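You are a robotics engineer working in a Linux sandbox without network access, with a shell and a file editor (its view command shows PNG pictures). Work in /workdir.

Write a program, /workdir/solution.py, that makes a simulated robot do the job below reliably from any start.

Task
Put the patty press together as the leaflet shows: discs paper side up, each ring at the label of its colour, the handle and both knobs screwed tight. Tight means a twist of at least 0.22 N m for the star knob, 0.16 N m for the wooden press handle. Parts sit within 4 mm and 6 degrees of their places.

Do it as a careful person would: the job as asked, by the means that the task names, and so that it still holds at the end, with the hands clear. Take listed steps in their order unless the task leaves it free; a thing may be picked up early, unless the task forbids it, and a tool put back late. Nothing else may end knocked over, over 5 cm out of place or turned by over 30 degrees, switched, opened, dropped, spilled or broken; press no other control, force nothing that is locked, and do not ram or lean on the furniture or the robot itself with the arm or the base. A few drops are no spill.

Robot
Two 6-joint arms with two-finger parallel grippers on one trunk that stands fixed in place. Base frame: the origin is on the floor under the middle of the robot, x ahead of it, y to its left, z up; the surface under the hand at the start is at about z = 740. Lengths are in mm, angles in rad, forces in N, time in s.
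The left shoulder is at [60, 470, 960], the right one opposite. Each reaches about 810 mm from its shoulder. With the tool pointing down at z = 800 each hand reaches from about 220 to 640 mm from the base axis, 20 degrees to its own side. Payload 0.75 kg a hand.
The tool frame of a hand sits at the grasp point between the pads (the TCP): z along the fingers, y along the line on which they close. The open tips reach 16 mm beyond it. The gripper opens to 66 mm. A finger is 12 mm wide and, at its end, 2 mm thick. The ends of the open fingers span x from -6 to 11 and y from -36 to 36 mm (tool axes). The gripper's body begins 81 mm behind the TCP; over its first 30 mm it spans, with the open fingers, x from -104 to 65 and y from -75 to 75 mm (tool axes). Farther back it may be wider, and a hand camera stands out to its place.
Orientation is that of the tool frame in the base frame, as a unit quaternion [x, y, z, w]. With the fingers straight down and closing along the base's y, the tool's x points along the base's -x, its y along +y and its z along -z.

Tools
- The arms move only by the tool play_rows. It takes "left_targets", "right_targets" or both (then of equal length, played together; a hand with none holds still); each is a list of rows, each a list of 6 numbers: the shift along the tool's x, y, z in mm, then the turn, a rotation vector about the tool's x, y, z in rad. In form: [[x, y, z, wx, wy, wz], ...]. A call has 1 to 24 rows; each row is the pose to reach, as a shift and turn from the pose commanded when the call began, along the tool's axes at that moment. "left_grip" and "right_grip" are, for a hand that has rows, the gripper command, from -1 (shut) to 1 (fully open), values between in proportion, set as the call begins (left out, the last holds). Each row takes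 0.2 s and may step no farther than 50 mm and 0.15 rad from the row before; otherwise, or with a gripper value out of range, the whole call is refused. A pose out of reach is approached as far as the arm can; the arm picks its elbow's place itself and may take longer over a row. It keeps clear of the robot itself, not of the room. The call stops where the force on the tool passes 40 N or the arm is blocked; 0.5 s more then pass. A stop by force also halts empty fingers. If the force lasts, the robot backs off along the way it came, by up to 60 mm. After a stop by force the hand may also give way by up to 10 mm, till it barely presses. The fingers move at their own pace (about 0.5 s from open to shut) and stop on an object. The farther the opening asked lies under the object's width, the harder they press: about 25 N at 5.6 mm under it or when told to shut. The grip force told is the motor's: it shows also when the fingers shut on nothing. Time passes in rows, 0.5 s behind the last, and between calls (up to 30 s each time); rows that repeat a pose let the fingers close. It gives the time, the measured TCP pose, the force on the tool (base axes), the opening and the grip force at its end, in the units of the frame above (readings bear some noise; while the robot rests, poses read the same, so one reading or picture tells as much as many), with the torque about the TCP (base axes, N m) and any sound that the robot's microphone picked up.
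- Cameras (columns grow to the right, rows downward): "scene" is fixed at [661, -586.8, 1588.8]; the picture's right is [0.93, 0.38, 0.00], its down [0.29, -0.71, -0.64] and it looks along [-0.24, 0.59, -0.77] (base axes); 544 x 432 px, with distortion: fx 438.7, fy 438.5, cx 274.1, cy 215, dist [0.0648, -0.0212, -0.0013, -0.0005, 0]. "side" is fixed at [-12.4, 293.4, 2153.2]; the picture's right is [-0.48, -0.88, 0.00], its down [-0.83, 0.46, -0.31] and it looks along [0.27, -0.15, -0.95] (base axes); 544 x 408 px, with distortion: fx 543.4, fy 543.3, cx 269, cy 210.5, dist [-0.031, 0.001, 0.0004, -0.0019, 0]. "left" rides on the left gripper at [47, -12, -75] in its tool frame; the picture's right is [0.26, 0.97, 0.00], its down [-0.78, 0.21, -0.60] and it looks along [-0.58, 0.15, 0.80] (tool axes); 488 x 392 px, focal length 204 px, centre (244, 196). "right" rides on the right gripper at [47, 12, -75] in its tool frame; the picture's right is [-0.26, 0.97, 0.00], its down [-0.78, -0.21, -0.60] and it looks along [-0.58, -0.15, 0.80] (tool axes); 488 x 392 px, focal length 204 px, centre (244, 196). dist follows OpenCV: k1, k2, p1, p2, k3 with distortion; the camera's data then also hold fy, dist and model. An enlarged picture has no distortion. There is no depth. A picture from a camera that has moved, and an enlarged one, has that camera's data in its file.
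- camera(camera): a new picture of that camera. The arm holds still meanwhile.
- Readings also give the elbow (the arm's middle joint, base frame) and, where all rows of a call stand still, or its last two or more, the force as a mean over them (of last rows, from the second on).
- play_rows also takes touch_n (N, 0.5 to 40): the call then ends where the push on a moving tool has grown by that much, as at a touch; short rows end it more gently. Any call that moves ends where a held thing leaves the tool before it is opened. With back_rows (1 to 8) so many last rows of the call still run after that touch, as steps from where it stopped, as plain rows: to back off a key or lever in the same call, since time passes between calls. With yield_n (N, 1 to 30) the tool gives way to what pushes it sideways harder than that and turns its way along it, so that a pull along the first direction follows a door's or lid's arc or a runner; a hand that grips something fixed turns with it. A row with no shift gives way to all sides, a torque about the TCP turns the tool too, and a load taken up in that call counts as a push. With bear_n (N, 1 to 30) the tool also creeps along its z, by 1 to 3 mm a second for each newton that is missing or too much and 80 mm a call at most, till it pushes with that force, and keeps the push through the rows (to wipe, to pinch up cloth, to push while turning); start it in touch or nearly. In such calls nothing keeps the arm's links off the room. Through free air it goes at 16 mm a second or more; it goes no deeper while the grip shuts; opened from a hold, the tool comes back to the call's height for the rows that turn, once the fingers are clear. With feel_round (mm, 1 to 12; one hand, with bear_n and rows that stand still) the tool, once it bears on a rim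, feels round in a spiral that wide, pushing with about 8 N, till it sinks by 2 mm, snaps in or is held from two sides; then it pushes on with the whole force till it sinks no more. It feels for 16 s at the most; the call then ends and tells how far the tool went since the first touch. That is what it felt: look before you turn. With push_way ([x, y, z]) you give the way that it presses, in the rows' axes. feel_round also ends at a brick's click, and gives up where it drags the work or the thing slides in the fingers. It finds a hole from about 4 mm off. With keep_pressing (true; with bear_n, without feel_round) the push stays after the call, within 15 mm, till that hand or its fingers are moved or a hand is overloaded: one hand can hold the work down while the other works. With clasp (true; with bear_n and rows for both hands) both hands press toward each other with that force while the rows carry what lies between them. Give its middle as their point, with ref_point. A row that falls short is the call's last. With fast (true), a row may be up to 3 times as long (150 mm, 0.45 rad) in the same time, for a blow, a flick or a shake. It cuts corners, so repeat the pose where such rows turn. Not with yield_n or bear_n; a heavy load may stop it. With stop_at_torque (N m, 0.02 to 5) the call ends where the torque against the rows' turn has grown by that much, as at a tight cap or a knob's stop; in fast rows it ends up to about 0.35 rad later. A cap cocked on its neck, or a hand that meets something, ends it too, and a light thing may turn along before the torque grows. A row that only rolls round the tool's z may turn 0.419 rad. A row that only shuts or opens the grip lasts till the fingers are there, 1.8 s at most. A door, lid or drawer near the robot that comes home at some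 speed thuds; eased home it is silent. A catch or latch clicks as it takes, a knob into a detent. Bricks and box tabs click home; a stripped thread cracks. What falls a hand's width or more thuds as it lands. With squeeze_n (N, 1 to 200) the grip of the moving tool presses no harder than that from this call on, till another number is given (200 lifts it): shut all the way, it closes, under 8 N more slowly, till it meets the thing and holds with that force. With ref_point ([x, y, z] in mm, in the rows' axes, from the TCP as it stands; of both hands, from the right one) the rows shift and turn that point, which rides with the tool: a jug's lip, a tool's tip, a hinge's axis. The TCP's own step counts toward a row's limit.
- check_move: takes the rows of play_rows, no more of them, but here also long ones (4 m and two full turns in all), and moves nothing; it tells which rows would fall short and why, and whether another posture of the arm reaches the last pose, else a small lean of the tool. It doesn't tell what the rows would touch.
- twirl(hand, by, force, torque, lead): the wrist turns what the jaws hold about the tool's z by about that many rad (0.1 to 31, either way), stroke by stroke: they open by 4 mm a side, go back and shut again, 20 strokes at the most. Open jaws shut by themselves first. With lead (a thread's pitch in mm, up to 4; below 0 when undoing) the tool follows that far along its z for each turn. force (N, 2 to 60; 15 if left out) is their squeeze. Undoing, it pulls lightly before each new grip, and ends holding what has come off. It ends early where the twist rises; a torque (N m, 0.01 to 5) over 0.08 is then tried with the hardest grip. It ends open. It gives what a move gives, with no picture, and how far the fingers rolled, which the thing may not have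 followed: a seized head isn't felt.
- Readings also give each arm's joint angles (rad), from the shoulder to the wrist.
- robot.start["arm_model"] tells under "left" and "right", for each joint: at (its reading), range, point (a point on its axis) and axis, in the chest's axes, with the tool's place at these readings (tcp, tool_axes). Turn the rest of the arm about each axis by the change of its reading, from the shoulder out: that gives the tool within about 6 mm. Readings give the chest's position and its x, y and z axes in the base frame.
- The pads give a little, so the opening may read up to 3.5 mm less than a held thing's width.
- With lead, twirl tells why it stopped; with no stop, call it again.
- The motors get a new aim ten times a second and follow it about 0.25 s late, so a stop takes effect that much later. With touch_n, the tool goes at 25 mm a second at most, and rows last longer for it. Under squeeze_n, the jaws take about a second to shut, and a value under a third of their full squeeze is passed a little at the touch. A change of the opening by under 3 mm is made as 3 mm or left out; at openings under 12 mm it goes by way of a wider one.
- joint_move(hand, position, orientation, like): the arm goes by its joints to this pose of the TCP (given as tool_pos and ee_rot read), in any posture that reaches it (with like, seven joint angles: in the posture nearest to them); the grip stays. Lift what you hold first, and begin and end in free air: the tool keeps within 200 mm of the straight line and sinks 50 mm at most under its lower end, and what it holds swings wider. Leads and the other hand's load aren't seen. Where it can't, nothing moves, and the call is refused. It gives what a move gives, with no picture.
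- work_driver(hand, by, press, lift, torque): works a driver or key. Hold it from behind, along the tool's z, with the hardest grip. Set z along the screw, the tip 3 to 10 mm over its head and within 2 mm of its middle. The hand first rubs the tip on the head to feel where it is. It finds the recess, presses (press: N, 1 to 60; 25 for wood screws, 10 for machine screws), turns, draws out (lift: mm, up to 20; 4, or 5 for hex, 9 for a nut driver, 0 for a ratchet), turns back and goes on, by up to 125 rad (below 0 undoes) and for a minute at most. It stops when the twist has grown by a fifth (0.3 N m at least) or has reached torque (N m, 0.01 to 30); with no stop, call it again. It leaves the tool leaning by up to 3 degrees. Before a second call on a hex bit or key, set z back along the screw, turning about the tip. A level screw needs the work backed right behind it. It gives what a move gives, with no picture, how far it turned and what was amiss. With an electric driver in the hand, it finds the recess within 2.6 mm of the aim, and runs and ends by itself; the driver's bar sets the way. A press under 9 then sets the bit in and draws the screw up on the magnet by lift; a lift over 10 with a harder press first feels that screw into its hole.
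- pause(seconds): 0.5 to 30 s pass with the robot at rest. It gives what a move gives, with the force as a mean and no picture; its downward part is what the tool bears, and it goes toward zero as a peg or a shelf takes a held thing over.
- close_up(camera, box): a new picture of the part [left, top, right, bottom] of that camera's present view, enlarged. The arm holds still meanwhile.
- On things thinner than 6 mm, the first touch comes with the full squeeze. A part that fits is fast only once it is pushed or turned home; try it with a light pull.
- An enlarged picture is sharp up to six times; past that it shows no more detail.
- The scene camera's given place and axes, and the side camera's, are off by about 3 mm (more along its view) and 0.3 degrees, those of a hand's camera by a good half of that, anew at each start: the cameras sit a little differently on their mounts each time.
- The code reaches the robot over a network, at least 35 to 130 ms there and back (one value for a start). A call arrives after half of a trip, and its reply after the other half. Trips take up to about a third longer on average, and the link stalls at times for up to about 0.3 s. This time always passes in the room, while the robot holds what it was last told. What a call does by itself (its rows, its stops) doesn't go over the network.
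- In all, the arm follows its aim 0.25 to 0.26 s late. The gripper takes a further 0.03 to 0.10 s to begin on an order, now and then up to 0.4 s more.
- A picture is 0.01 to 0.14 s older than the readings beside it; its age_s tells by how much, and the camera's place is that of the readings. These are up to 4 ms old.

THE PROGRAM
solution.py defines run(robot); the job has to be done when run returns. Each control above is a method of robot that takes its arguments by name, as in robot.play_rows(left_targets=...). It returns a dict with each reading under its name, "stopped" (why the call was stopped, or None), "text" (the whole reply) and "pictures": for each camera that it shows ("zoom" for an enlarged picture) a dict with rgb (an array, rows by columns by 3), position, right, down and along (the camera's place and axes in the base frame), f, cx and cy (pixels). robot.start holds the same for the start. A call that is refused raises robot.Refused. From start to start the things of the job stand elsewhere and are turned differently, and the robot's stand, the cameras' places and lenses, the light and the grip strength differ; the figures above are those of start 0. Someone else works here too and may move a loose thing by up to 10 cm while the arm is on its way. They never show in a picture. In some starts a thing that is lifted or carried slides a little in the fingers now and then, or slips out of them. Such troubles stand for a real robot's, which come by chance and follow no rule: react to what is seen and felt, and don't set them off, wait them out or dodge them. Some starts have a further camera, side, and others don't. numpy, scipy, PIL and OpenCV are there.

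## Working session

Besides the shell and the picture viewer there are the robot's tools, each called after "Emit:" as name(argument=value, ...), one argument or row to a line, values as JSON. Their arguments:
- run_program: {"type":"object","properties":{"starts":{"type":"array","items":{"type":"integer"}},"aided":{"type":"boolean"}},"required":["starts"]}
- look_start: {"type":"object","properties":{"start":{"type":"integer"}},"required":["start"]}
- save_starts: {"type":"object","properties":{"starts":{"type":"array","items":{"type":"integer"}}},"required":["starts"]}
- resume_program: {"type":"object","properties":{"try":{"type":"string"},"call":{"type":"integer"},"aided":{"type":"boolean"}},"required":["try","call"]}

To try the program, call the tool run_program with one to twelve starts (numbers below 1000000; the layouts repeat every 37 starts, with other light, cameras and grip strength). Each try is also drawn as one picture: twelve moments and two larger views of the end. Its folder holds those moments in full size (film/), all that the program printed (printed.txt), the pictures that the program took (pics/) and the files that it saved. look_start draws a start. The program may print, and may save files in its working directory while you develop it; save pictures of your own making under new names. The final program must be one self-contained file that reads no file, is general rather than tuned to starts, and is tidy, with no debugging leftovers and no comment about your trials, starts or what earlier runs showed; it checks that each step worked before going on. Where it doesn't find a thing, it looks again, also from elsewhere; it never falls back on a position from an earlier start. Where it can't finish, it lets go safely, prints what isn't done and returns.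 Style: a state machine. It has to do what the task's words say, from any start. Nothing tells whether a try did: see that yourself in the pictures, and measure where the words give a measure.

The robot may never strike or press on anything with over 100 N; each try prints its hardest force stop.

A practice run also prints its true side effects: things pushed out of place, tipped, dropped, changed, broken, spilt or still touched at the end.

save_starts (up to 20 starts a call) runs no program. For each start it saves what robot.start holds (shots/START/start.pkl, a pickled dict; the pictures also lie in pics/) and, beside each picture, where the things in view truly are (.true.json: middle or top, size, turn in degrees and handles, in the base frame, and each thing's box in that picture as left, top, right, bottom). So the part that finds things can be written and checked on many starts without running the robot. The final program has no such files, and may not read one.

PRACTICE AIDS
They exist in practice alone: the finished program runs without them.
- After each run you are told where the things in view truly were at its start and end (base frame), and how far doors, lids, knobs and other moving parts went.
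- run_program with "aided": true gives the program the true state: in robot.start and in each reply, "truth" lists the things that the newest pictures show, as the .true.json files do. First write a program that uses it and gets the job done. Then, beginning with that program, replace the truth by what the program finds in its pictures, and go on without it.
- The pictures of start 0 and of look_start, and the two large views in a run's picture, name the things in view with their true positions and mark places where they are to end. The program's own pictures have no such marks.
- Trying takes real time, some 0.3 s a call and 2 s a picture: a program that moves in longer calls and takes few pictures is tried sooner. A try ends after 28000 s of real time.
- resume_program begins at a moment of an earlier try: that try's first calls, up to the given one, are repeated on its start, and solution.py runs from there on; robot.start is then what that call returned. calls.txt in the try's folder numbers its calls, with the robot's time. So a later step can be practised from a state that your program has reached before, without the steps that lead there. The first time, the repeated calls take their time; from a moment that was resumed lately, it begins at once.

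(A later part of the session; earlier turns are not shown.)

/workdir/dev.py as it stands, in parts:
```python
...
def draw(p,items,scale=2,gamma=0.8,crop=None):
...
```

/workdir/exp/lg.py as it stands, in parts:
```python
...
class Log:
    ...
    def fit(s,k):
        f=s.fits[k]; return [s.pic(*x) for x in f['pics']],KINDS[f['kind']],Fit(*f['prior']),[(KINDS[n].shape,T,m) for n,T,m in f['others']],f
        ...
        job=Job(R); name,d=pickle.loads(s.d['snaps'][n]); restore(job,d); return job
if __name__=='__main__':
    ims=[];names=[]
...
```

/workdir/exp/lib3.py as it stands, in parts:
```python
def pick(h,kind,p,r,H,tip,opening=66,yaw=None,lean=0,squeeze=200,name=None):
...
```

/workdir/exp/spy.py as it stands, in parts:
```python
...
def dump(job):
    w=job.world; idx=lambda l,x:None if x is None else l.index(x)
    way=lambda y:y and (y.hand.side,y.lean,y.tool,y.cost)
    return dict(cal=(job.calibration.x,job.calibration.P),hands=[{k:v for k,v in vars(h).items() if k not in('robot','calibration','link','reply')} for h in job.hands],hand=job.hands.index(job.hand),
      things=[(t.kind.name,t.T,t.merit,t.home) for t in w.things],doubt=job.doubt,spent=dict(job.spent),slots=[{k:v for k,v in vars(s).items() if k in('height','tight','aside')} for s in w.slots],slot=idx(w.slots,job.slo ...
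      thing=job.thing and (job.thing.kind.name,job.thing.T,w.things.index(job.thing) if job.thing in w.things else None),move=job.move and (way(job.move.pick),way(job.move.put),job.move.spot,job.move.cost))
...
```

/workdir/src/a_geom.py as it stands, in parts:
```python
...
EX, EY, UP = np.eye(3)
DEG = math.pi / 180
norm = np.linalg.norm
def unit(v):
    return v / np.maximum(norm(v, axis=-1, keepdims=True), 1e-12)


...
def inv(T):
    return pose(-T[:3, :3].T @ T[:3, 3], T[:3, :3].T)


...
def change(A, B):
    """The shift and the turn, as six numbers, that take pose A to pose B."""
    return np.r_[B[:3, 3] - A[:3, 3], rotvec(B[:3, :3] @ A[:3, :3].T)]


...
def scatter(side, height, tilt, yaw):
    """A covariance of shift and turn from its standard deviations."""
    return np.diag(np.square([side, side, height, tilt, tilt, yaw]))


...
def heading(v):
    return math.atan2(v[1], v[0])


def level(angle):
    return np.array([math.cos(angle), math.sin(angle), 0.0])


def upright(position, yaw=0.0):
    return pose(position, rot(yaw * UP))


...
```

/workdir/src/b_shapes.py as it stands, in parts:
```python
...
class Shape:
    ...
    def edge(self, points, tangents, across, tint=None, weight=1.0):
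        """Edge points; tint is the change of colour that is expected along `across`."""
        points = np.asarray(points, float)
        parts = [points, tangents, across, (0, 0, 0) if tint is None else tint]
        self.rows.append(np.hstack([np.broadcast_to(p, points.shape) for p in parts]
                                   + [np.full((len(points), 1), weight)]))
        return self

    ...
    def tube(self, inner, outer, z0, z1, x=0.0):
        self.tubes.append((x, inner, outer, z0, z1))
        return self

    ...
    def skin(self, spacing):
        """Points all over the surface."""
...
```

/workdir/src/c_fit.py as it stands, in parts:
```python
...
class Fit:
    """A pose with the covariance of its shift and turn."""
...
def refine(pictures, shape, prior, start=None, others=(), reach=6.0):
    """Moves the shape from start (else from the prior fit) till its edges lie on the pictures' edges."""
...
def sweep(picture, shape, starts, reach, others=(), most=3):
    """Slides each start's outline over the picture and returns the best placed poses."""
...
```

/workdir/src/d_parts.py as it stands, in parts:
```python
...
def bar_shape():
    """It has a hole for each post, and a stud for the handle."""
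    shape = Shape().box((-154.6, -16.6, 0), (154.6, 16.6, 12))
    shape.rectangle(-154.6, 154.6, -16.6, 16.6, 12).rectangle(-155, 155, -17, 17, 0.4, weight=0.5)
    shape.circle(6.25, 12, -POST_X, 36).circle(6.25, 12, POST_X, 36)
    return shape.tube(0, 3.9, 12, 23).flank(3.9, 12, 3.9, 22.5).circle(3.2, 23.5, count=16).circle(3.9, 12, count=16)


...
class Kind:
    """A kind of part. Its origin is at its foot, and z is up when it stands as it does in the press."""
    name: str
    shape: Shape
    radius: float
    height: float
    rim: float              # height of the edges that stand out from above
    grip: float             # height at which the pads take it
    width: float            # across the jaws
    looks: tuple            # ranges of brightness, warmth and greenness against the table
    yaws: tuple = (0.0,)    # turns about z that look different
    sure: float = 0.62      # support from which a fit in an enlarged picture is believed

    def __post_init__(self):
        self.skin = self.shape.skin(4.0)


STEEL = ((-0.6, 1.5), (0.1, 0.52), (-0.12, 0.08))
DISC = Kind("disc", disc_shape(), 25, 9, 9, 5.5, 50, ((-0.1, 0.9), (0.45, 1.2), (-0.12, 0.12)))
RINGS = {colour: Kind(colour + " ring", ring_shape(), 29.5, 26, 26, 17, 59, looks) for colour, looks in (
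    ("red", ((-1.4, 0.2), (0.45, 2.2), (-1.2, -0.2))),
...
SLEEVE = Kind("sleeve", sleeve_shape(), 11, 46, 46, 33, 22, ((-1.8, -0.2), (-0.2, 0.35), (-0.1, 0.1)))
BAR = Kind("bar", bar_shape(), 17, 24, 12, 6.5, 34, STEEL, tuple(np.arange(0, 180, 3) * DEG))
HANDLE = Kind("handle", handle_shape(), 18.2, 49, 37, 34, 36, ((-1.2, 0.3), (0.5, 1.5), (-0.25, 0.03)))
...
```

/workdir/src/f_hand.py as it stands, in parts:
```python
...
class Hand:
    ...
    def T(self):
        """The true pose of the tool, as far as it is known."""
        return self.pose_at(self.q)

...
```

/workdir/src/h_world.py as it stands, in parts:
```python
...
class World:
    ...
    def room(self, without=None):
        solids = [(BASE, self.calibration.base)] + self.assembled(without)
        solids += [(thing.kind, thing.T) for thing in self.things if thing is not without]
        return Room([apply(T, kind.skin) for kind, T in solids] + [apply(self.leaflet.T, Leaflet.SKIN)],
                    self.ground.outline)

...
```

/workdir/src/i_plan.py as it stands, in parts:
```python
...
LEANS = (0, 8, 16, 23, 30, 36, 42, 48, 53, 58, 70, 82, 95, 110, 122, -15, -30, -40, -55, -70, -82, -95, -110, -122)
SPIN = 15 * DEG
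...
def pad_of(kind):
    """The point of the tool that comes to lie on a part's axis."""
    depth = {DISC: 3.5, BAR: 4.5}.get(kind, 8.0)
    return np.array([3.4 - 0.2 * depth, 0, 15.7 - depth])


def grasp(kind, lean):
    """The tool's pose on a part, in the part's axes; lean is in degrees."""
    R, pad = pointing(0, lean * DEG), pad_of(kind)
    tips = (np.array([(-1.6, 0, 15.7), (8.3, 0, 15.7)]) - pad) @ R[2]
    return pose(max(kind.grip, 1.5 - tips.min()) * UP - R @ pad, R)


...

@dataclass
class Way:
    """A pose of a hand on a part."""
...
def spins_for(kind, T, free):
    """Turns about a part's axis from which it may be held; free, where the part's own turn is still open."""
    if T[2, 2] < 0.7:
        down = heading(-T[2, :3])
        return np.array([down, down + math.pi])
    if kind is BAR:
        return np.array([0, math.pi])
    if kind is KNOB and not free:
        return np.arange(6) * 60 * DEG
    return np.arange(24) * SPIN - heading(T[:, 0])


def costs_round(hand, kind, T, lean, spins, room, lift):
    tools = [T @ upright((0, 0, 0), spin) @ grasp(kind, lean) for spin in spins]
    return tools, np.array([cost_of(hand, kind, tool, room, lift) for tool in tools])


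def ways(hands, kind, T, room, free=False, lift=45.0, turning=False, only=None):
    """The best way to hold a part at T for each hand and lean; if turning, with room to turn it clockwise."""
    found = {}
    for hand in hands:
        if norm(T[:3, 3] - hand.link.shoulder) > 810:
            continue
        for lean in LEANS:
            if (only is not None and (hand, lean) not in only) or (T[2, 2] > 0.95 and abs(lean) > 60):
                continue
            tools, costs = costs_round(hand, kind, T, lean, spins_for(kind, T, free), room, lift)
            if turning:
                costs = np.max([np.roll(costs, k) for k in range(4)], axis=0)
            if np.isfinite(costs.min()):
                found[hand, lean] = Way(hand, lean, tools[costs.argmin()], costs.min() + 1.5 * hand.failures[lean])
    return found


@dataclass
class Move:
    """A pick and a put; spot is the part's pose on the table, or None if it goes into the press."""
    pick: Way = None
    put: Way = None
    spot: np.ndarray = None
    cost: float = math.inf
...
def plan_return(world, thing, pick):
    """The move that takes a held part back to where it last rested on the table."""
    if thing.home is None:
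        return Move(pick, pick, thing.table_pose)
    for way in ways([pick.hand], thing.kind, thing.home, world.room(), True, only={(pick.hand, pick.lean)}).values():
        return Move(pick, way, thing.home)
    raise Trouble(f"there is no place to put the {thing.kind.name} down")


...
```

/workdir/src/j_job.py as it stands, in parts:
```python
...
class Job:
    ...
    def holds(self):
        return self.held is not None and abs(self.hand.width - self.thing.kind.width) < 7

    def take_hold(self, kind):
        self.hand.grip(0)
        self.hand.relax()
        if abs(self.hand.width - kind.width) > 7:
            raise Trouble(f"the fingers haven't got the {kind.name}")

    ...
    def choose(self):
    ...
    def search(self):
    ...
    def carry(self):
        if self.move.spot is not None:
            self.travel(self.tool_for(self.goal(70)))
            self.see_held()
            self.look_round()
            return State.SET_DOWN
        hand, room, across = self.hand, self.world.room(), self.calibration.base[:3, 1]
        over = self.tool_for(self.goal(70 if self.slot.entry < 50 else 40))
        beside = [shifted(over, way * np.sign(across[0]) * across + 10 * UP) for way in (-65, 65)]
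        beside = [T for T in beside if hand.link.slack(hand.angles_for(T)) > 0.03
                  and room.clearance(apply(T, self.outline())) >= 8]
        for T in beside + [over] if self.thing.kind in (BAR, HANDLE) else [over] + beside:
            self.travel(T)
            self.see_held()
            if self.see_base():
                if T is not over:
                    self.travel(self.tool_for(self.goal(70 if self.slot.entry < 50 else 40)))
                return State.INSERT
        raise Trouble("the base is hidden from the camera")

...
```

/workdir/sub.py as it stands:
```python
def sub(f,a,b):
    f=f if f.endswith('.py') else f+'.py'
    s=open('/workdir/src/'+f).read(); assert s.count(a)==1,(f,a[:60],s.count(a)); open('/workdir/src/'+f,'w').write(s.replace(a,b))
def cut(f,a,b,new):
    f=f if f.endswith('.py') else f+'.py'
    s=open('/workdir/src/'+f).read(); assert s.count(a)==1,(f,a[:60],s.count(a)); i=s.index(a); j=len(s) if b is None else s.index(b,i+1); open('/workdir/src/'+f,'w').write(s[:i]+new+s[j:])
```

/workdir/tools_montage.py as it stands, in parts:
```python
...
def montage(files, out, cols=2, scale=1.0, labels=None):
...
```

```bash
cd /workdir && cp -r src tmp/src_028 && cat > tmp/ed.py <<'E'
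from sub import *
f='src/d_parts.py'
sub(f,'''    sure: float = 0.62      # support from which a fit in an enlarged picture is believed
''','''    sure: float = 0.62      # support from which a fit in an enlarged picture is believed
    floor: float = 0.0      # height of what the fingertips have to stay over
''')
sub(f,'''BAR = Kind("bar", bar_shape(), 17, 24, 12, 6.5, 34, STEEL, tuple(np.arange(0, 180, 3) * DEG))''',
'''BAR = Kind("bar", bar_shape(), 17, 24, 12, 18, 7.8, STEEL, tuple(np.arange(0, 180, 3) * DEG), floor=12)''')
f='src/i_plan.py'
sub(f,'{DISC: 3.5, BAR: 4.5}','{DISC: 3.5, BAR: 4.0}')
sub(f,'max(kind.grip, 1.5 - tips.min())','max(kind.grip, kind.floor + 1.5 - tips.min())')
sub(f,'''        return np.array([0, math.pi])
''','''        return np.r_[3:10, 15:22] * SPIN
''')
cut(f,'def ways(','@dataclass\nclass Move','''def ways(hands, kind, T, room, free=False, lift=45.0, turning=False, only=None):
    """The best way to hold a part at T for each hold; if turning, with room to turn it clockwise.

    A hold is what stays while the part is carried: the hand, its lean and, for the bar, its turn about the stud.
    """
    found, spins = {}, spins_for(kind, T, free)
    for hand in hands:
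        if norm(T[:3, 3] - hand.link.shoulder) > 810:
            continue
        for lean in LEANS:
            if (only is not None and not any(hold[:2] == (hand, lean) for hold in only)) or (
                    T[2, 2] > 0.95 and abs(lean) > 60):
                continue
            tools, costs = costs_round(hand, kind, T, lean, spins, room, lift)
            if turning:
                costs = np.max([np.roll(costs, k) for k in range(4)], axis=0)
            for k in np.argsort(costs)[:np.isfinite(costs).sum()]:
                hold = hand, lean, round(spins[k] / SPIN) % 12 if kind is BAR else 0
                found.setdefault(hold, Way(hand, lean, tools[k], costs[k] + 1.5 * hand.failures[lean]))
    return found


''')
sub(f,'''    for way in ways([pick.hand], thing.kind, thing.home, world.room(), True, only={(pick.hand, pick.lean)}).values():
        return Move(pick, way, thing.home)
''','''    if thing.kind is BAR:
        return Move(pick, Way(pick.hand, pick.lean, thing.home @ inv(thing.T) @ pick.tool, 0), thing.home)
    for way in ways([pick.hand], thing.kind, thing.home, world.room(), True, only={(pick.hand, pick.lean)}).values():
        return Move(pick, way, thing.home)
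''')
f='src/j_job.py'
sub(f,'abs(self.hand.width - self.thing.kind.width) < 7','self.thing.kind.fills(self.hand.width)')
sub(f,'if abs(self.hand.width - kind.width) > 7:','if not kind.fills(self.hand.width):')
sub(f,"for T in beside + [over] if self.thing.kind in (BAR, HANDLE) else [over] + beside:","for T in beside + [over] if self.thing.kind is HANDLE else [over] + beside:")
sub('src/d_parts.py','''        self.skin = self.shape.skin(4.0)
''','''        self.skin = self.shape.skin(4.0)

    def fills(self, width):
        """Whether jaws that have shut to a width can have this part between them."""
        return abs(width - self.width) < min(7, 0.6 * self.width)
''')
E
./py tmp/ed.py; cat > exp/t50.py <<'E'
from lg import *
import re
for s in (3,4,5,6,9,11,12,13,14,15,16):
    r='028_start%d'%s; L=Log(r); n=int(re.search(r'\[(\d+)\] approach bar',open(f'runs/{r}/notes.txt').read()).group(1))
    job=L.job(n); job.choose(); m=job.move; B=job.calibration.base
    spin=heading((inv(job.thing.T)@m.pick.tool)[:,1])/DEG
    print(s,n,B[:2,3].round(),'%d'%(heading(B[:,0])/DEG),'bar',job.thing.T[:2,3].round(),'%d'%(heading(job.thing.T[:,0])/DEG),m.pick.hand.side,m.pick.lean,'spin %d'%spin,'%.1f %.1f'%(m.pick.cost,m.put.cost))
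E
./py exp/t50.py
```

```text
3 789 [557.  33.] -98 bar [437.  49.] 90 left 53 spin -90 3.9 6.8
4 919 [524. -10.] -85 bar [396.   1.] 79 left 36 spin -90 1.3 3.3
5 905 [528.   6.] -89 bar [396.   6.] 88 left 42 spin -90 1.8 3.2
6 1195 [519. -86.] -87 bar [411. -72.] 90 right 23 spin 90 0.7 1.1
9 1081 [ 521. -134.] -90 bar [ 374. -146.] 80 right 16 spin 90 0.3 0.4
11 882 [486. -59.] -87 bar [345. -79.] 77 right 16 spin 90 0.2 1.1
12 886 [514. -21.] -91 bar [409.  -1.] 92 right 30 spin 90 0.9 2.2
13 727 [428. -49.] 89 bar [306. -38.] 86 right 8 spin 90 0.1 0.2
14 926 [536. -11.] -90 bar [371.  -7.] 96 right 42 spin 90 1.6 3.2
15 1054 [ 489. -217.] -75 bar [327. -43.] 94 right 0 spin 90 0.0 0.1
16 691 [386. -47.] 97 bar [ 296. -105.] 90 right 0 spin 90 0.0 0.1Traceback (most recent call last):
  File "/workdir/tmp/ed.py", line 3, in <module>
    sub(f,'''    sure: float = 0.62      # support from which a fit in an enlarged picture is believed
    ~~~^^^^^^^^^^^^^^^^^^^^^^^^^^^^^^^^^^^^^^^^^^^^^^^^^^^^^^^^^^^^^^^^^^^^^^^^^^^^^^^^^^^^^^^^^^^^^^^
    ''','''    sure: float = 0.62      # support from which a fit in an enlarged picture is believed
    ^^^^^^^^^^^^^^^^^^^^^^^^^^^^^^^^^^^^^^^^^^^^^^^^^^^^^^^^^^^^^^^^^^^^^^^^^^^^^^^^^^^^^^^^^^^^^^^^
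        floor: float = 0.0      # height of what the fingertips have to stay over
        ^^^^^^^^^^^^^^^^^^^^^^^^^^^^^^^^^^^^^^^^^^^^^^^^^^^^^^^^^^^^^^^^^^^^^^^^^
    ''')
    ^^^^
  File "/workdir/sub.py", line 3, in sub
    s=open('/workdir/src/'+f).read(); assert s.count(a)==1,(f,a[:60],s.count(a)); open('/workdir/src/'+f,'w').write(s.replace(a,b))
      ~~~~^^^^^^^^^^^^^^^^^^^
FileNotFoundError: [Errno 2] No such file or directory: '/workdir/src/src/d_parts.py'
```

```bash
cd /workdir && sed -i "s#'src/#'#g" tmp/ed.py && ./py tmp/ed.py && ./py exp/t50.py
```

```text
3 789 [557.  33.] -98 bar [437.  49.] 90 left 36 spin -15 1.2 0.9
4 919 [524. -10.] -85 bar [396.   1.] 79 right 30 spin 29 0.8 1.0
5 905 [528.   6.] -89 bar [396.   6.] 88 left 30 spin -30 0.9 1.6
6 1195 [519. -86.] -87 bar [411. -72.] 90 right 16 spin 44 0.1 0.4
9 1081 [ 521. -134.] -90 bar [ 374. -146.] 80 right 16 spin 29 0.4 0.1
11 882 [486. -59.] -87 bar [345. -79.] 77 right 16 spin 44 0.2 0.1
12 886 [514. -21.] -91 bar [409.  -1.] 92 right 30 spin 29 0.9 0.5
13 727 [428. -49.] 89 bar [306. -38.] 86 right 8 spin 44 0.1 0.0
14 926 [536. -11.] -90 bar [371.  -7.] 96 left 42 spin -30 1.5 1.0
15 1054 [ 489. -217.] -75 bar [327. -43.] 94 right 0 spin 44 0.0 0.0
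16 691 [386. -47.] 97 bar [ 296. -105.] 90 right 8 spin 44 0.1 0.0
```

```bash
cd /workdir && for s in 4 5 6 9 11 12 13 16; do echo "== $s"; grep -A1 "locate spring" runs/028_start$s/notes.txt | grep -v "^--" | cut -c1-110 | paste - - | awk '{$1=$1};1' | cut -c1-170; done | head -90
```

```text
== 4
fit250 locate spring sup 0.69 n 115 [-0. -0.2 1.3 0.6 0.2 0.1] at [ 587.6 -273. 740.1] [266.7 40.6 -13.9] err [ 1.6 -3.1 0.1] tilt 0
fit256 locate spring sup 0.45 n 75 [-0.9 -0.1 -1.6 -0.1 -0.1 66.5] TROUBLE the spring isn't seen where it should be
fit260 locate spring sup 0.66 n 109 [-0.9 0.2 -1.7 0.4 0.2 -0.2] at [339.8 -5.4 739.8] [ -19.9 -183.8 -14.2] err [ 3.9 -3.4 -0.2] tilt 0
fit267 locate spring sup 0.60 n 100 [ -0.2 -0. 0.9 1.7 -0.8 159.3] at [513.5 126.8 812.8] [-137. -0.2 58.8] err [ 2.8 -1.4 0.8] tilt 0
fit269 locate spring sup 0.21 n 35 [ 3.5 -0.1 0.2 -0.2 -0.2 -0.9] TROUBLE the spring isn't seen where it should be
fit273 locate spring sup 0.44 n 73 [ 1. 1. -0.5 -0.2 0.1 -0. ] TROUBLE the spring isn't seen where it should be
fit277 locate spring sup 0.48 n 80 [-0.4 -0.2 -0.2 -0.2 -0.2 0.1] TROUBLE the spring isn't seen where it should be
fit281 locate spring sup 0.66 n 108 [ 0.6 -0.7 0.7 -0.2 -0.5 -68.3] at [ 632.5 -252.1 740. ] [249.3 89.1 -14. ] err [-0.4 -1. -0. ] tilt 0
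fit288 locate spring sup 0.80 n 131 [ -0.5 0.5 0.3 -1.2 -0.8 -159.1] at [ 534.8 -146.5 812.3] [136.5 -0.4 58.3] err [ 2. -2.3 0.3] tilt 0
== 5
fit217 locate spring sup 0.55 n 90 [-1.3 0.1 -0. 0.2 0.4 -0.1] TROUBLE the spring isn't seen where it should be
fit221 locate spring sup 0.50 n 83 [ 0.4 0.5 0.9 0.3 0.1 -68.9] TROUBLE the spring isn't seen where it should be
fit225 locate spring sup 0.67 n 111 [-0.5 0.1 -0.6 -0. 0.5 -0. ] at [ 455.4 -274.1 740. ] [278.8 -73.5 -14. ] err [-4.6 -3.1 -0. ] tilt 0
fit231 locate spring sup 0.60 n 100 [ 1.2 -1.3 -1.2 0.2 0.3 0.2] at [337.2 -47.3 739.9] [ 51.8 -190.4 -14.1] err [-3.8 -4.3 -0.1] tilt 0
fit238 locate spring sup 0.54 n 85 [ 0.7 -0.3 -0.5 0.1 0.8 0. ] TROUBLE the spring isn't seen where it should be
fit257 locate spring sup 0.48 n 80 [ 0.3 -0.9 -2.4 -0.3 0.3 66.4] TROUBLE the spring isn't seen where it should be
fit261 locate spring sup 0.50 n 83 [ 0.4 -0.7 -2.4 -0.1 0.5 65.6] TROUBLE the spring isn't seen where it should be
fit265 locate spring sup 0.53 n 88 [ 2. -0.1 -1. -0.3 0.3 68.3] TROUBLE the spring isn't seen where it should be
fit269 locate spring sup 0.58 n 96 [ 0. 0.2 0. -0.3 0.6 68.7] at [ 487.7 -218.9 740. ] [224. -41.4 -14. ] err [-6.3 -3.8 0. ] tilt 0
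fit276 locate spring sup 0.69 n 109 [ 0.6 -0.5 -0.3 0.6 -0.5 79.6] at [ 529.3 -131.9 811.7] [137.5 0.6 57.7] err [-6.7 -4.1 -0.3] tilt 0
== 6
fit243 locate spring sup 0.51 n 85 [ -1. -0.8 1.4 -0. -0.4 -69.5] TROUBLE the spring isn't seen where it should be
fit250 locate spring sup 0.46 n 77 [ 0.5 -0.8 -0.4 -0. -0.3 -0.1] TROUBLE the spring isn't seen where it should be
fit256 locate spring sup 0.55 n 92 [ -0.7 1.6 3.8 -0.5 -0.7 141.1] at [ 604.4 -418.9 740.3] [336.6 68.1 -13.7] err [-1.6 -6.1 0.3] tilt 0
fit262 locate spring sup 0.47 n 79 [ 0.7 -1.4 0.1 0.3 -0. 68.6] TROUBLE the spring isn't seen where it should be
fit267 locate spring sup 0.50 n 83 [ 0.3 1.9 -0.2 0.7 -0.1 -67.3] TROUBLE the spring isn't seen where it should be
fit271 locate spring sup 0.52 n 86 [-0. 0.3 0.9 -0.1 -0.1 0. ] TROUBLE the spring isn't seen where it should be
fit276 locate spring sup 0.71 n 115 [ -0.3 0.5 -0.2 0.2 0.3 -68.9] at [367.1 -21.8 740. ] [ -72.1 -148.9 -14. ] err [ 9.1 -3.8 0. ] tilt 0
fit283 locate spring sup 0.77 n 126 [ 0.5 1.1 1.4 0.6 -0.8 159.8] at [512.7 51.9 813.2] [-138.1 0.5 59.2] err [ 7.7 -6.3 1.2] tilt 0
fit285 locate spring sup 0.57 n 95 [-0.4 -0.5 1.6 0.2 0.1 -0.1] at [ 598.1 -373.7 740.1] [291.5 63.3 -13.9] err [ 2.1 -7.8 0.1] tilt 0
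fit292 locate spring sup 0.67 n 110 [ 0.5 -0.7 2.1 -1. -0. -80.1] at [ 526.5 -223.4 813.9] [137.7 0.5 59.9] err [ 3.6 -6.2 1.9] tilt 0
== 9
fit221 locate spring sup 0.52 n 87 [ 0.8 -0.2 1.7 -0.2 -0.5 -69.1] TROUBLE the spring isn't seen where it should be
fit225 locate spring sup 0.48 n 79 [ -1. -0.2 1.1 0. 0. 137.8] TROUBLE the spring isn't seen where it should be
fit232 locate spring sup 0.69 n 113 [ 0.2 -0.3 2.3 0.4 -0.2 0.2] at [ 582.3 -411.2 740.2] [275.3 66.2 -13.8] err [-2.7 -0.2 0.2] tilt 0
fit239 locate spring sup 0.86 n 141 [ 1.3 0.2 0.8 -0.1 -0.2 -79.8] at [523.7 2.8 812.6] [-137.3 1.2 58.6] err [-4.3 -0.2 0.6] tilt 0
fit241 locate spring sup 0.50 n 82 [ 1.2 0.4 0.1 -0.4 -0.5 68.5] TROUBLE the spring isn't seen where it should be
fit245 locate spring sup 0.47 n 78 [ 1.3 0.1 1.2 -0.1 -0.2 -69.4] TROUBLE the spring isn't seen where it should be
fit249 locate spring sup 0.48 n 80 [ 0.4 -0. -0. 0.1 -0.2 68.7] TROUBLE the spring isn't seen where it should be
fit255 locate spring sup 0.66 n 108 [ 0.6 -0.4 -0.4 -0.1 0.2 68.6] at [ 674. -516.4 740. ] [379.4 159.6 -14. ] err [-2. 0.7 0. ] tilt 0
fit262 locate spring sup 0.77 n 128 [ -0.6 0.4 2.4 -0.7 0.1 -160.3] at [ 517.9 -271.1 814.2] [136.6 -0.6 60.2] err [-2.9 -0.1 2.2] tilt 0
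== 11
fit198 locate spring sup 0.65 n 106 [ 0.6 0.3 1.6 -0.2 0.2 70.1] at [ 412.9 -469.7 740.1] [407.5 -87.5 -13.9] err [ 0.8 -1.6 0.1] tilt 0
fit205 locate spring sup 0.79 n 130 [ 0.7 0.9 1.6 0.5 -0. 79.8] at [482.3 78.7 813.3] [-137.9 0.7 59.3] err [ 4.4 -2.4 1.3] tilt 0
fit208 locate spring sup 0.52 n 85 [ 0.8 -0.1 1.2 0.2 0. 0.1] TROUBLE the spring isn't seen where it should be
fit212 locate spring sup 0.54 n 89 [ 0.3 -0.5 1. 0.1 0.1 0.1] TROUBLE the spring isn't seen where it should be
fit217 locate spring sup 0.53 n 88 [ 1.5 0.4 -0.1 0. -0.1 -0.2] TROUBLE the spring isn't seen where it should be
fit221 locate spring sup 0.38 n 63 [ -0.2 2.1 -1.1 0. 0.1 -66.6] TROUBLE the spring isn't seen where it should be
fit226 locate spring sup 0.54 n 89 [ 1.8 0.1 0.5 0.3 -0.1 -0.1] TROUBLE the spring isn't seen where it should be
fit231 locate spring sup 0.53 n 88 [ 0.6 -0.5 0.9 0.3 -0.1 -69. ] TROUBLE the spring isn't seen where it should be
fit236 locate spring sup 0.58 n 96 [ 0.9 0.1 0.2 0.3 0.3 -67.8] at [ 559. -157.3 740. ] [100.5 69.1 -14. ] err [ 4. -2.4 0. ] tilt 0
fit243 locate spring sup 0.54 n 89 [ 0.1 -0.9 1.1 1.1 -0.1 159.7] TROUBLE the spring isn't seen where it should be
== 12
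fit208 locate spring sup 0.56 n 92 [-1.4 -0.5 -0.7 -0.1 0.4 -0.2] at [349.6 8.5 739.9] [ -26.2 -165.5 -14.1] err [ 1.6 -1.4 -0.1] tilt 0
fit215 locate spring sup 0.43 n 68 [ 0.4 0.9 -2.5 -0.5 -0.4 0.2] TROUBLE the spring isn't seen where it should be
fit232 locate spring sup 0.60 n 100 [ 0.7 -0.4 -0.1 -0.1 0.4 68.7] at [ 435.7 -285.7 740. ] [266.8 -72.8 -14. ] err [3.7 2.3 0. ] tilt 0
fit239 locate spring sup 0.57 n 94 [ 0.7 0. 0.9 -1.9 0.9 -79.5] at [ 512.4 -157.8 812.8] [137. 0.7 58.8] err [1.9 2.4 0.8] tilt 0
== 13
fit178 locate spring sup 0.52 n 85 [ -0.4 0.2 0.3 0.3 -0. -69. ] TROUBLE the spring isn't seen where it should be
fit183 locate spring sup 0.61 n 101 [-0.3 0.2 -0. -0. 0.4 -0. ] at [ 485.7 -431.6 740. ] [-382.9 -60.7 -14. ] err [ 5.7 -0.6 0. ] tilt 0
fit190 locate spring sup 0.65 n 108 [-0.9 -0.5 1.4 0.3 0.7 -0. ] at [ 426.3 -185.9 813.2] [-137.5 0.9 59.2] err [ 5.5 -0. 1.2] tilt 0
fit192 locate spring sup 0.48 n 80 [-0.3 0.2 0.6 -0.5 0.3 68.8] TROUBLE the spring isn't seen where it should be
fit196 locate spring sup 0.67 n 109 [ 0.9 -0.2 1.1 -0. -0.1 -69.3] at [ 544.3 -358.5 740.1] [-309.3 -118.2 -13.9] err [ 4.3 -1.5 0.1] tilt 0
fit211 locate spring sup 0.76 n 125 [ 0.1 1.2 0.7 -0.2 0.6 0. ] at [429.6 89.7 812.6] [138.1 -0.1 58.6] err [6.8 0.7 0.6] tilt 0
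== 16
fit160 locate spring sup 0.55 n 90 [-1.2 0.1 -0.8 0.1 0.4 -0.2] TROUBLE the spring isn't seen where it should be
fit164 locate spring sup 0.55 n 90 [-0.5 0.6 -0.7 0.3 0.3 -0.1] TROUBLE the spring isn't seen where it should be
fit168 locate spring sup 0.51 n 85 [ 1.3 0.7 2.1 0. -0.4 -69.6] TROUBLE the spring isn't seen where it should be
fit172 locate spring sup 0.62 n 102 [-0.7 -1. 0.4 0.2 0.3 -0.1] at [ 375.8 -420.8 740.1] [-369.2 62.3 -13.9] err [-0.1 3.1 0.1] tilt 0
fit179 locate spring sup 0.62 n 102 [ 1.1 0.3 0.5 0. 0.3 -79.6] at [ 406.4 -182.1 812.4] [-136.9 -1.1 58.4] err [-0.5 1.9 0.4] tilt 0
fit181 locate spring sup 0.39 n 65 [ 0.2 0.1 -0.1 -0. -0.1 0. ] TROUBLE the spring isn't seen where it should be
fit185 locate spring sup 0.42 n 69 [ 0.6 1.4 0.3 -0.4 -0.2 69.2] TROUBLE the spring isn't seen where it should be
fit190 locate spring sup 0.39 n 65 [ 0.1 -0.3 1.2 0.2 -0.3 -69.2] TROUBLE the spring isn't seen where it should be
fit195 locate spring sup 0.64 n 104 [ 0.3 -0.4 1.1 -0.2 -0.3 -69.8] at [ 538.9 -117.7 740.1] [ -92.4 -141.1 -13.9] err [-3.1 3.4 0.1] tilt 0
fit202 locate spring sup 0.75 n 123 [ 0.2 0.6 -0.1 -0.6 0.3 79.5] at [367.2 90.3 811.9] [137.5 -0.3 57.9] err [-3.8 1.5 -0.1] tilt 0
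```

```bash
cd /workdir && cat > exp/t51.py <<'E'
from lg import *
ims=[];names=[]
for s,ks in ((4,(250,256,269,273)),(9,(221,239,245)),(11,(208,221,243)),(16,(181,190))):
    L=Log('028_start%d'%s)
    for k in ks:
        ps,kind,prior,others,f=L.fit(k); ims.append(draw(ps[0],[(kind.shape,f['T'],others)],1.4,crop=380)); names.append('%d %d %.2f'%(s,k,f['support']))
montage(ims,'tmp/m.png',4,1,names)
E
./py exp/t51.py
```

```text
(no output)
```

View /workdir/tmp/m.png

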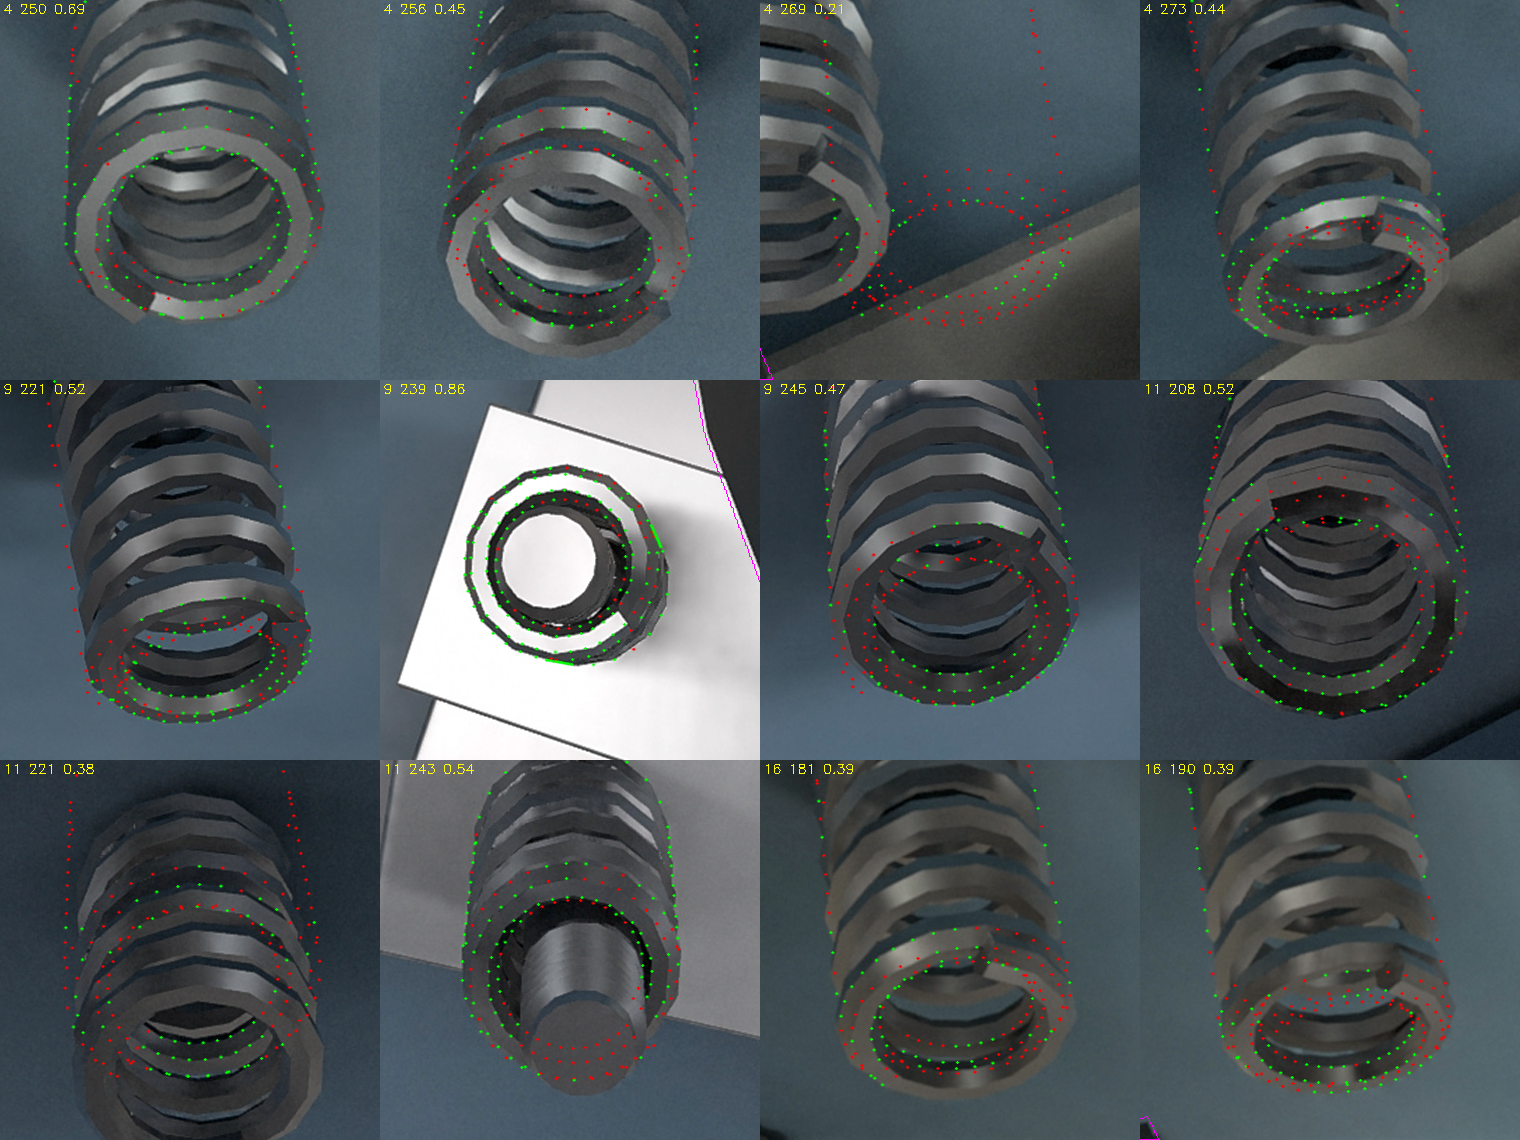

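```bash
cd /workdir && cat src/g_find.py src/a_geom.py; cat > exp/t51.py <<'E'
from lg import *
ims=[];names=[]
for s in (4,5,6,9):
    L=Log('028_start%d'%s); c=[]
    for k,f in enumerate(L.fits):
        if f['kind']=='spring':
            d=f['T'][:3,3]-f['pics'][0][1][:3,3]; c.append((abs(unit(d)@f['T'][:3,2])+norm(d)/1000,k))
    for _,k in sorted(c)[:2]:
        ps,kind,prior,others,f=L.fit(k); ims.append(draw(ps[0],[],1)); names.append('%d %d %.2f'%(s,k,_))
montage(ims,'tmp/m.png',4,.8,names)
E
./py exp/t51.py
```

```text
# ---------------------------------------------------------------------------
# Finding things in pictures
# ---------------------------------------------------------------------------

class Chart:
    """The directions of a picture's edges, laid flat on a level plane."""

    def __init__(self, picture, height, coarse=1.0):
        eye = picture.place[:3, 3]
        self.cell = coarse * (eye[2] - height) / 190
        reach = 1.7 * (eye[2] - height)
        self.origin = np.maximum(eye[:2] - reach, REGION[0])
        xs, ys = map(np.arange, self.origin, np.minimum(eye[:2] + reach, REGION[1]), [self.cell] * 2)
        pixels = picture.project(np.stack(np.broadcast_arrays(xs, ys[:, None], height), -1))
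        flat = picture.sample(pixels, cv2.GaussianBlur(picture.smooth, (0, 0), 0.4 * coarse))
        dx, dy = (cv2.Sobel(flat, cv2.CV_32F, *d, scale=0.125) for d in ((1, 0), (0, 1)))
        share = picture.shows(pixels, 2) / ((dx * dx + dy * dy).sum(2) + 25)
        self.fields = [cv2.GaussianBlur((f.sum(2) * share).astype(np.float32), (0, 0), 0.6)
                       for f in (dx * dx - dy * dy, 2 * dx * dy)]

    def match(self, points, tangents):
        """How well edge points, given from a middle, fit at each cell."""
        cells = np.round(points[:, :2] / self.cell).astype(int)
        half = np.abs(cells).max(0)
        angle = 2 * np.arctan2(tangents[:, 0], -tangents[:, 1])
        score = 0
        for field, part in zip(self.fields, (np.cos(angle), np.sin(angle))):
            kernel = np.zeros(2 * half[::-1] + 1, np.float32)
            np.add.at(kernel, tuple((cells + half).T[::-1]), part / len(cells))
            score = score + cv2.filter2D(field, -1, kernel, borderType=cv2.BORDER_CONSTANT)
        return score


chart_of = functools.lru_cache(maxsize=12)(Chart)


def guesses(picture, shape, rest, yaws, height, most, coarse, least):
    """Poses, rest shifted and turned by one of yaws, at which the edges near a height seem to be in the picture."""
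    eye = apply(inv(rest), rest[:3, 3] + 3000 * UP)
    rows = shape.edges(eye)
    rows = rows[~shape.hides(rows[:, :3], eye) & (np.abs(apply(rest, rows[:, :3])[:, 2] - height) < 5)]
    chart = chart_of(picture, height, coarse)
    poses = [upright((0, 0, 0), yaw) @ rest for yaw in yaws]
    scores = np.array([chart.match(apply(T, rows[:, :3]), rows[:, 3:6] @ T[:3, :3].T) for T in poses])
    best = scores.max(0)
    window = np.ones((2 * round(8 / chart.cell) + 1,) * 2)
    peaks = sorted(np.argwhere((best > least) & (best >= cv2.dilate(best, window))), key=lambda p: -best[tuple(p)])
    return [shifted(poses[scores[:, row, column].argmax()], (*(chart.origin + chart.cell * np.array([column, row])), 0))
            for row, column in peaks[:most]]


def search(pictures, shape, prior, starts=(), others=(), reach=12.0):
    """The best fit within about reach pixels of the unenlarged picture from any start."""
    starts = sweep(pictures[0], shape, list(starts) or [prior.T], reach * pictures[0].f / WIDE_F, others)
    return max((refine(pictures, shape, prior, T, others, 8.0) for T in [prior.T] + starts), key=lambda f: f.count)


def colours_in(picture, pixels):
    """Brightness, warmth and greenness against the table's, for an array of rows of pixels."""
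    red, green, blue = np.log((picture.sample(pixels) + 4) / picture.table).transpose(2, 0, 1)
    return np.stack([(red + green + blue) / 3, red - blue, green - (red + blue) / 2], -1)


def colours_at(picture, points, shape, T):
    """The colours at a shape's points, as far as they are in view."""
    pixels = picture.project(apply(T, points[~shape.hides(points, apply(inv(T), picture.place[:3, 3]))]))
    pixels = pixels[picture.shows(pixels)]
    return colours_in(picture, pixels[None])[0] if len(pixels) else np.full((1, 3), np.nan)


def is_table(colours):
    return (np.abs(colours) < (0.55, 0.13, 0.07)).all(-1)


class Leaflet:
    """The leaflet on its stand, found by votes for its pale margin."""

    SHAPE, SLANT = leaflet_shape(), pose((0, 0, TABLE + 5), rot(29.6 * DEG * EY))
    FRONT = Shape().box((-4, -220, 0), (-4, 220, 305)).skin(4.0)
    SKIN = np.vstack([FRONT, apply(inv(SLANT) @ upright((294, 0, 0), math.pi) @ SLANT, FRONT)])
    PLACES = np.stack(np.meshgrid(np.arange(440, 800, 8.0), np.arange(-360, 261, 12.0), 0.0), -1).reshape(-1, 3)
    YAWS = np.arange(-21, 22, 3) * DEG

    def __init__(self):
        self.votes, self.pictures, self.T = np.zeros((len(self.YAWS), len(self.PLACES))), [], None

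    def take_in(self, picture):
        red, _, blue = np.log(picture.smooth + 4).transpose(2, 0, 1)
        pale = 2 * red - blue
        rows = self.SHAPE.edges(None)[::3]
        for votes, yaw in zip(self.votes, self.YAWS):
            inner, outer = (picture.project(apply(upright((0, 0, 0), yaw) @ self.SLANT, rows[:, :3] + step * rows[:, 6:9])
                                            + self.PLACES[:, None]) for step in (-7, 9))
            rise = np.clip(picture.sample(inner, pale) - picture.sample(outer, pale), -0.35, 0.35)
            votes += (rise * (picture.shows(inner) & picture.shows(outer))).sum(1)
        self.pictures.append(picture)
        yaw, place = np.unravel_index(self.votes.argmax(), self.votes.shape)
        T = upright(self.PLACES[place], self.YAWS[yaw]) @ self.SLANT
        fit = refine(self.pictures, self.SHAPE, Fit(T, scatter(8, 2, 0.015, 0.04)))
        self.T = fit.T if self.votes.max() > 17 else None


class Ground:
    """The outline of the blue table top."""

    CELL = 6.0
    POINTS = np.stack(np.meshgrid(*map(np.arange, *REGION, (CELL, CELL)), TABLE, indexing="ij"), -1)[:, :, 0]

    def __init__(self):
        self.blue, self.outline = np.zeros(self.POINTS.shape[:2], np.uint8), None

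    def take_in(self, picture):
        eye, pixels = picture.place[:3, 3], picture.project(self.POINTS)
        near = norm(self.POINTS - eye, axis=-1) < 1.9 * (eye[2] - TABLE)
        self.blue |= near & picture.shows(pixels) & is_table(colours_in(picture, pixels))
        _, labels, stats, _ = cv2.connectedComponentsWithStats(cv2.morphologyEx(self.blue, cv2.MORPH_OPEN, np.ones((4, 4))))
        areas = np.r_[0, stats[1:, cv2.CC_STAT_AREA]]
        points = self.POINTS[areas[labels] > areas.max() / 6]
        if len(points):
            self.outline = cv2.convexHull(points[:, :2].astype(np.float32))[:, 0]

    def depth(self, point):
        """How far a point lies within the table's edge."""
        return cv2.pointPolygonTest(self.outline, (float(point[0]), float(point[1])), True)
import functools
import math
from collections import Counter
from dataclasses import dataclass
from enum import Enum, auto

import cv2
import numpy as np
from scipy.spatial.transform import Rotation

# ---------------------------------------------------------------------------
# Poses: 4 x 4 matrices, in mm
# ---------------------------------------------------------------------------

EX, EY, UP = np.eye(3)
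DEG = math.pi / 180
norm = np.linalg.norm


def unit(v):
    return v / np.maximum(norm(v, axis=-1, keepdims=True), 1e-12)


def rot(vector):
    return cv2.Rodrigues(np.asarray(vector, float))[0]


def rotvec(R):
    return Rotation.from_matrix(R).as_rotvec()


def pose(position=(0, 0, 0), R=None):
    T = np.eye(4)
    T[:3, 3] = position
    if R is not None:
        T[:3, :3] = R
    return T


def inv(T):
    return pose(-T[:3, :3].T @ T[:3, 3], T[:3, :3].T)


def apply(T, points):
    return np.asarray(points, float) @ T[:3, :3].T + T[:3, 3]


def shifted(T, shift):
    return pose(T[:3, 3] + shift, T[:3, :3])


def turned(T, vector, pivot):
    R = rot(vector)
    return pose(pivot + R @ (T[:3, 3] - pivot), R @ T[:3, :3])


def change(A, B):
    """The shift and the turn, as six numbers, that take pose A to pose B."""
    return np.r_[B[:3, 3] - A[:3, 3], rotvec(B[:3, :3] @ A[:3, :3].T)]


def changed(T, step):
    return pose(T[:3, 3] + step[:3], rot(step[3:]) @ T[:3, :3])


def between(A, B, share):
    return changed(A, share * change(A, B))


def apart(A, B):
    """Distance and angle between two poses."""
    return norm(change(A, B).reshape(2, 3), axis=1)


def lever(arm):
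    """Maps a small shift and turn of a body at one point to those at a point that lies at arm from it."""
    M = np.eye(6)
    M[:3, 3:] = np.cross(arm, np.eye(3))
    return M


def scatter(side, height, tilt, yaw):
    """A covariance of shift and turn from its standard deviations."""
    return np.diag(np.square([side, side, height, tilt, tilt, yaw]))


def swing(a, b):
    """The smallest turn that takes direction a to direction b."""
    axis = np.cross(a, b)
    return unit(axis) * math.atan2(norm(axis), a @ b)


def wrap(angle):
    return (angle + math.pi) % (2 * math.pi) - math.pi


def heading(v):
    return math.atan2(v[1], v[0])


def level(angle):
    return np.array([math.cos(angle), math.sin(angle), 0.0])


def upright(position, yaw=0.0):
    return pose(position, rot(yaw * UP))


def pointing(yaw, lean=0.0):
    """Tool axes with the camera looking toward yaw and the fingers leaning out that way."""
    return rot(yaw * UP) @ rot(-lean * EY) @ np.diag([-1.0, 1.0, -1.0])
```

View /workdir/tmp/m.png

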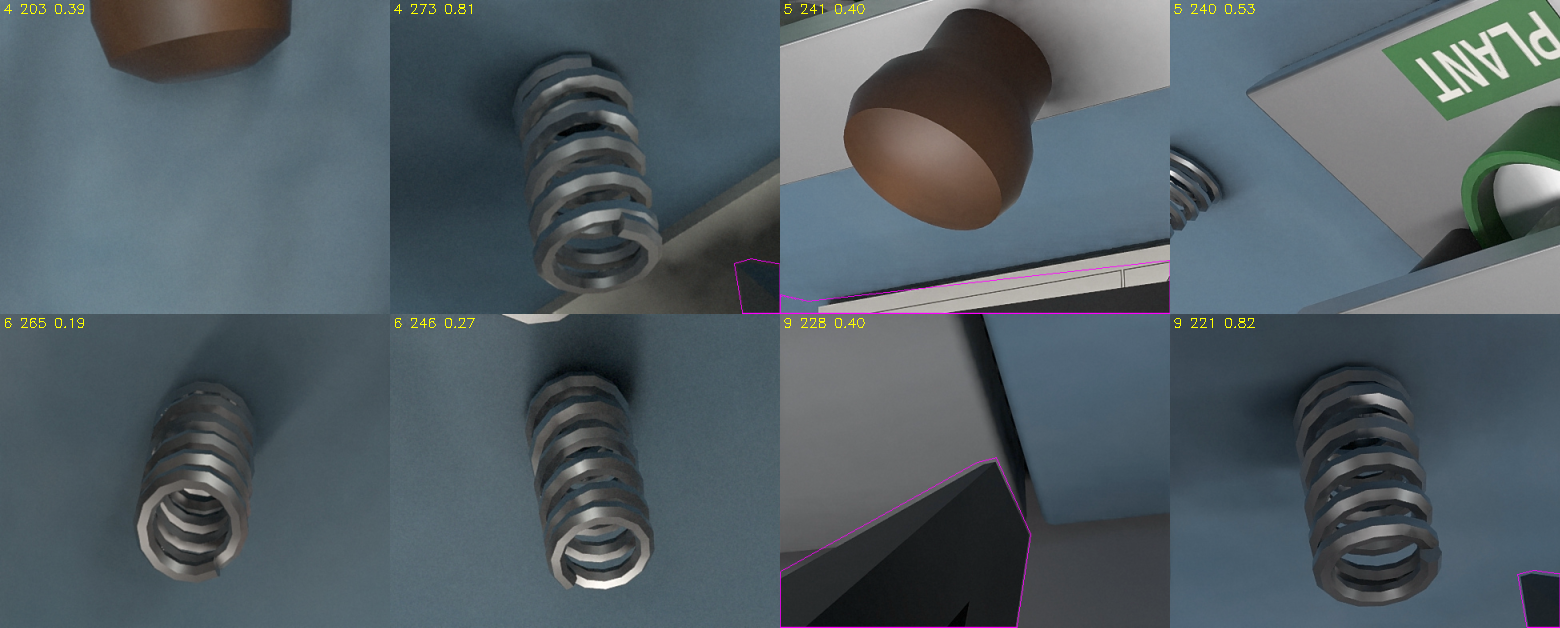

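```bash
cd /workdir && cat > exp/t52.py <<'E'
from lg import *
import time
def model(turns=6,p0=3.0,R=7.6,r=1.5,lo=1.3,hi=28.7,e=1.0,poly=True):
    shape=Shape().tube(R-.7,R+.7,0,27)
    u=np.arange(0,turns+.01,1/12); z=np.interp(u,(0,e,turns-e,turns),(lo,lo+p0,hi-p0,hi))
    out=np.array([level(2*math.pi*(t-turns)) for t in u])
    for a in np.arange(6)*60*DEG:
        c=(R+r*math.cos(a))*out+(z+r*math.sin(a))[:,None]*UP
        n=math.cos(a)*out+math.sin(a)*UP
        for k in range(len(u)-1):
            if a>200*DEG: continue
            if 100*DEG<a and u[k]<turns-1: continue
            s=np.array([[.25],[.75]]); shape.edge(c[k]+s*(c[k+1]-c[k]),unit(c[k+1]-c[k]),n[k])
    shape.rows=[np.vstack(shape.rows)]
    return shape
def cases():
    out=[]
    for s,ks in ((4,(250,256,273,277,281)),(9,(221,225,232,241,245)),(11,(208,221,212)),(16,(181,190,160)),(6,(243,262,256))):
        L=Log('028_start%d'%s)
        for k in ks: out.append((s,k,*L.fit(k)))
    return out
def best(ps,shape,f,others,N=24):
    fits=[]
    starts=sweep(ps[0],shape,[f['T']@upright((0,0,0),a) for a in np.arange(N)*2*math.pi/N],40,others,10)
    for T in starts:
        fits.append(refine(ps,shape,Fit(T,scatter(3,3,.01,.2)),None,others,6))
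    return max(fits,key=lambda f:f.support)
if __name__=='__main__':
    C=cases(); ims=[];names=[]; sh=model(); res=[]
    for s,k,ps,kind,prior,others,f in C:
        b=best(ps,sh,f,others); res.append(b.T); print(s,k,'%.2f'%b.support,change(prior.T,b.T)[:3])
        ims.append(draw(ps[0],[(sh,b.T,others)],1.5,crop=500)); names.append('%d %d %.2f'%(s,k,b.support))
    montage(ims[:8],'tmp/m.png',4,.8,names); pickle.dump(res,open('tmp/spr.pkl','wb'))
E
time ./py exp/t52.py
```

```text
4 250 0.55 [-0.92 -1.49  3.43]
4 256 0.50 [ 0.77 -2.11 -0.02]
4 273 0.44 [ 1.68  1.69 -1.  ]
4 277 0.45 [-2.46 -1.46 -0.23]
4 281 0.52 [ 0.84 -0.36  2.05]
9 221 0.49 [-0.65 -0.73  0.46]
9 225 0.43 [-1.96 -0.33  0.67]
9 232 0.58 [ 0.52 -0.67  4.86]
9 241 0.45 [-0.37  0.46  1.78]
9 245 0.45 [ 1.19 -0.55  0.16]
11 208 0.49 [ 0.43  0.14 -0.89]
11 221 0.46 [ 2.7   0.82 -1.01]
11 212 0.47 [-0.41  0.1  -0.82]
16 181 0.41 [ 0.74  0.36 -0.18]
16 190 0.42 [0.04 0.11 0.38]
16 160 0.50 [-2.65 -0.2   1.56]
6 243 0.44 [ 0.13 -0.63  0.84]
6 262 0.43 [ 0.57 -1.57  0.18]
6 256 0.55 [-1.05  2.36  5.57]
real	0m8.979s
user	0m9.215s
sys	0m0.168s
```

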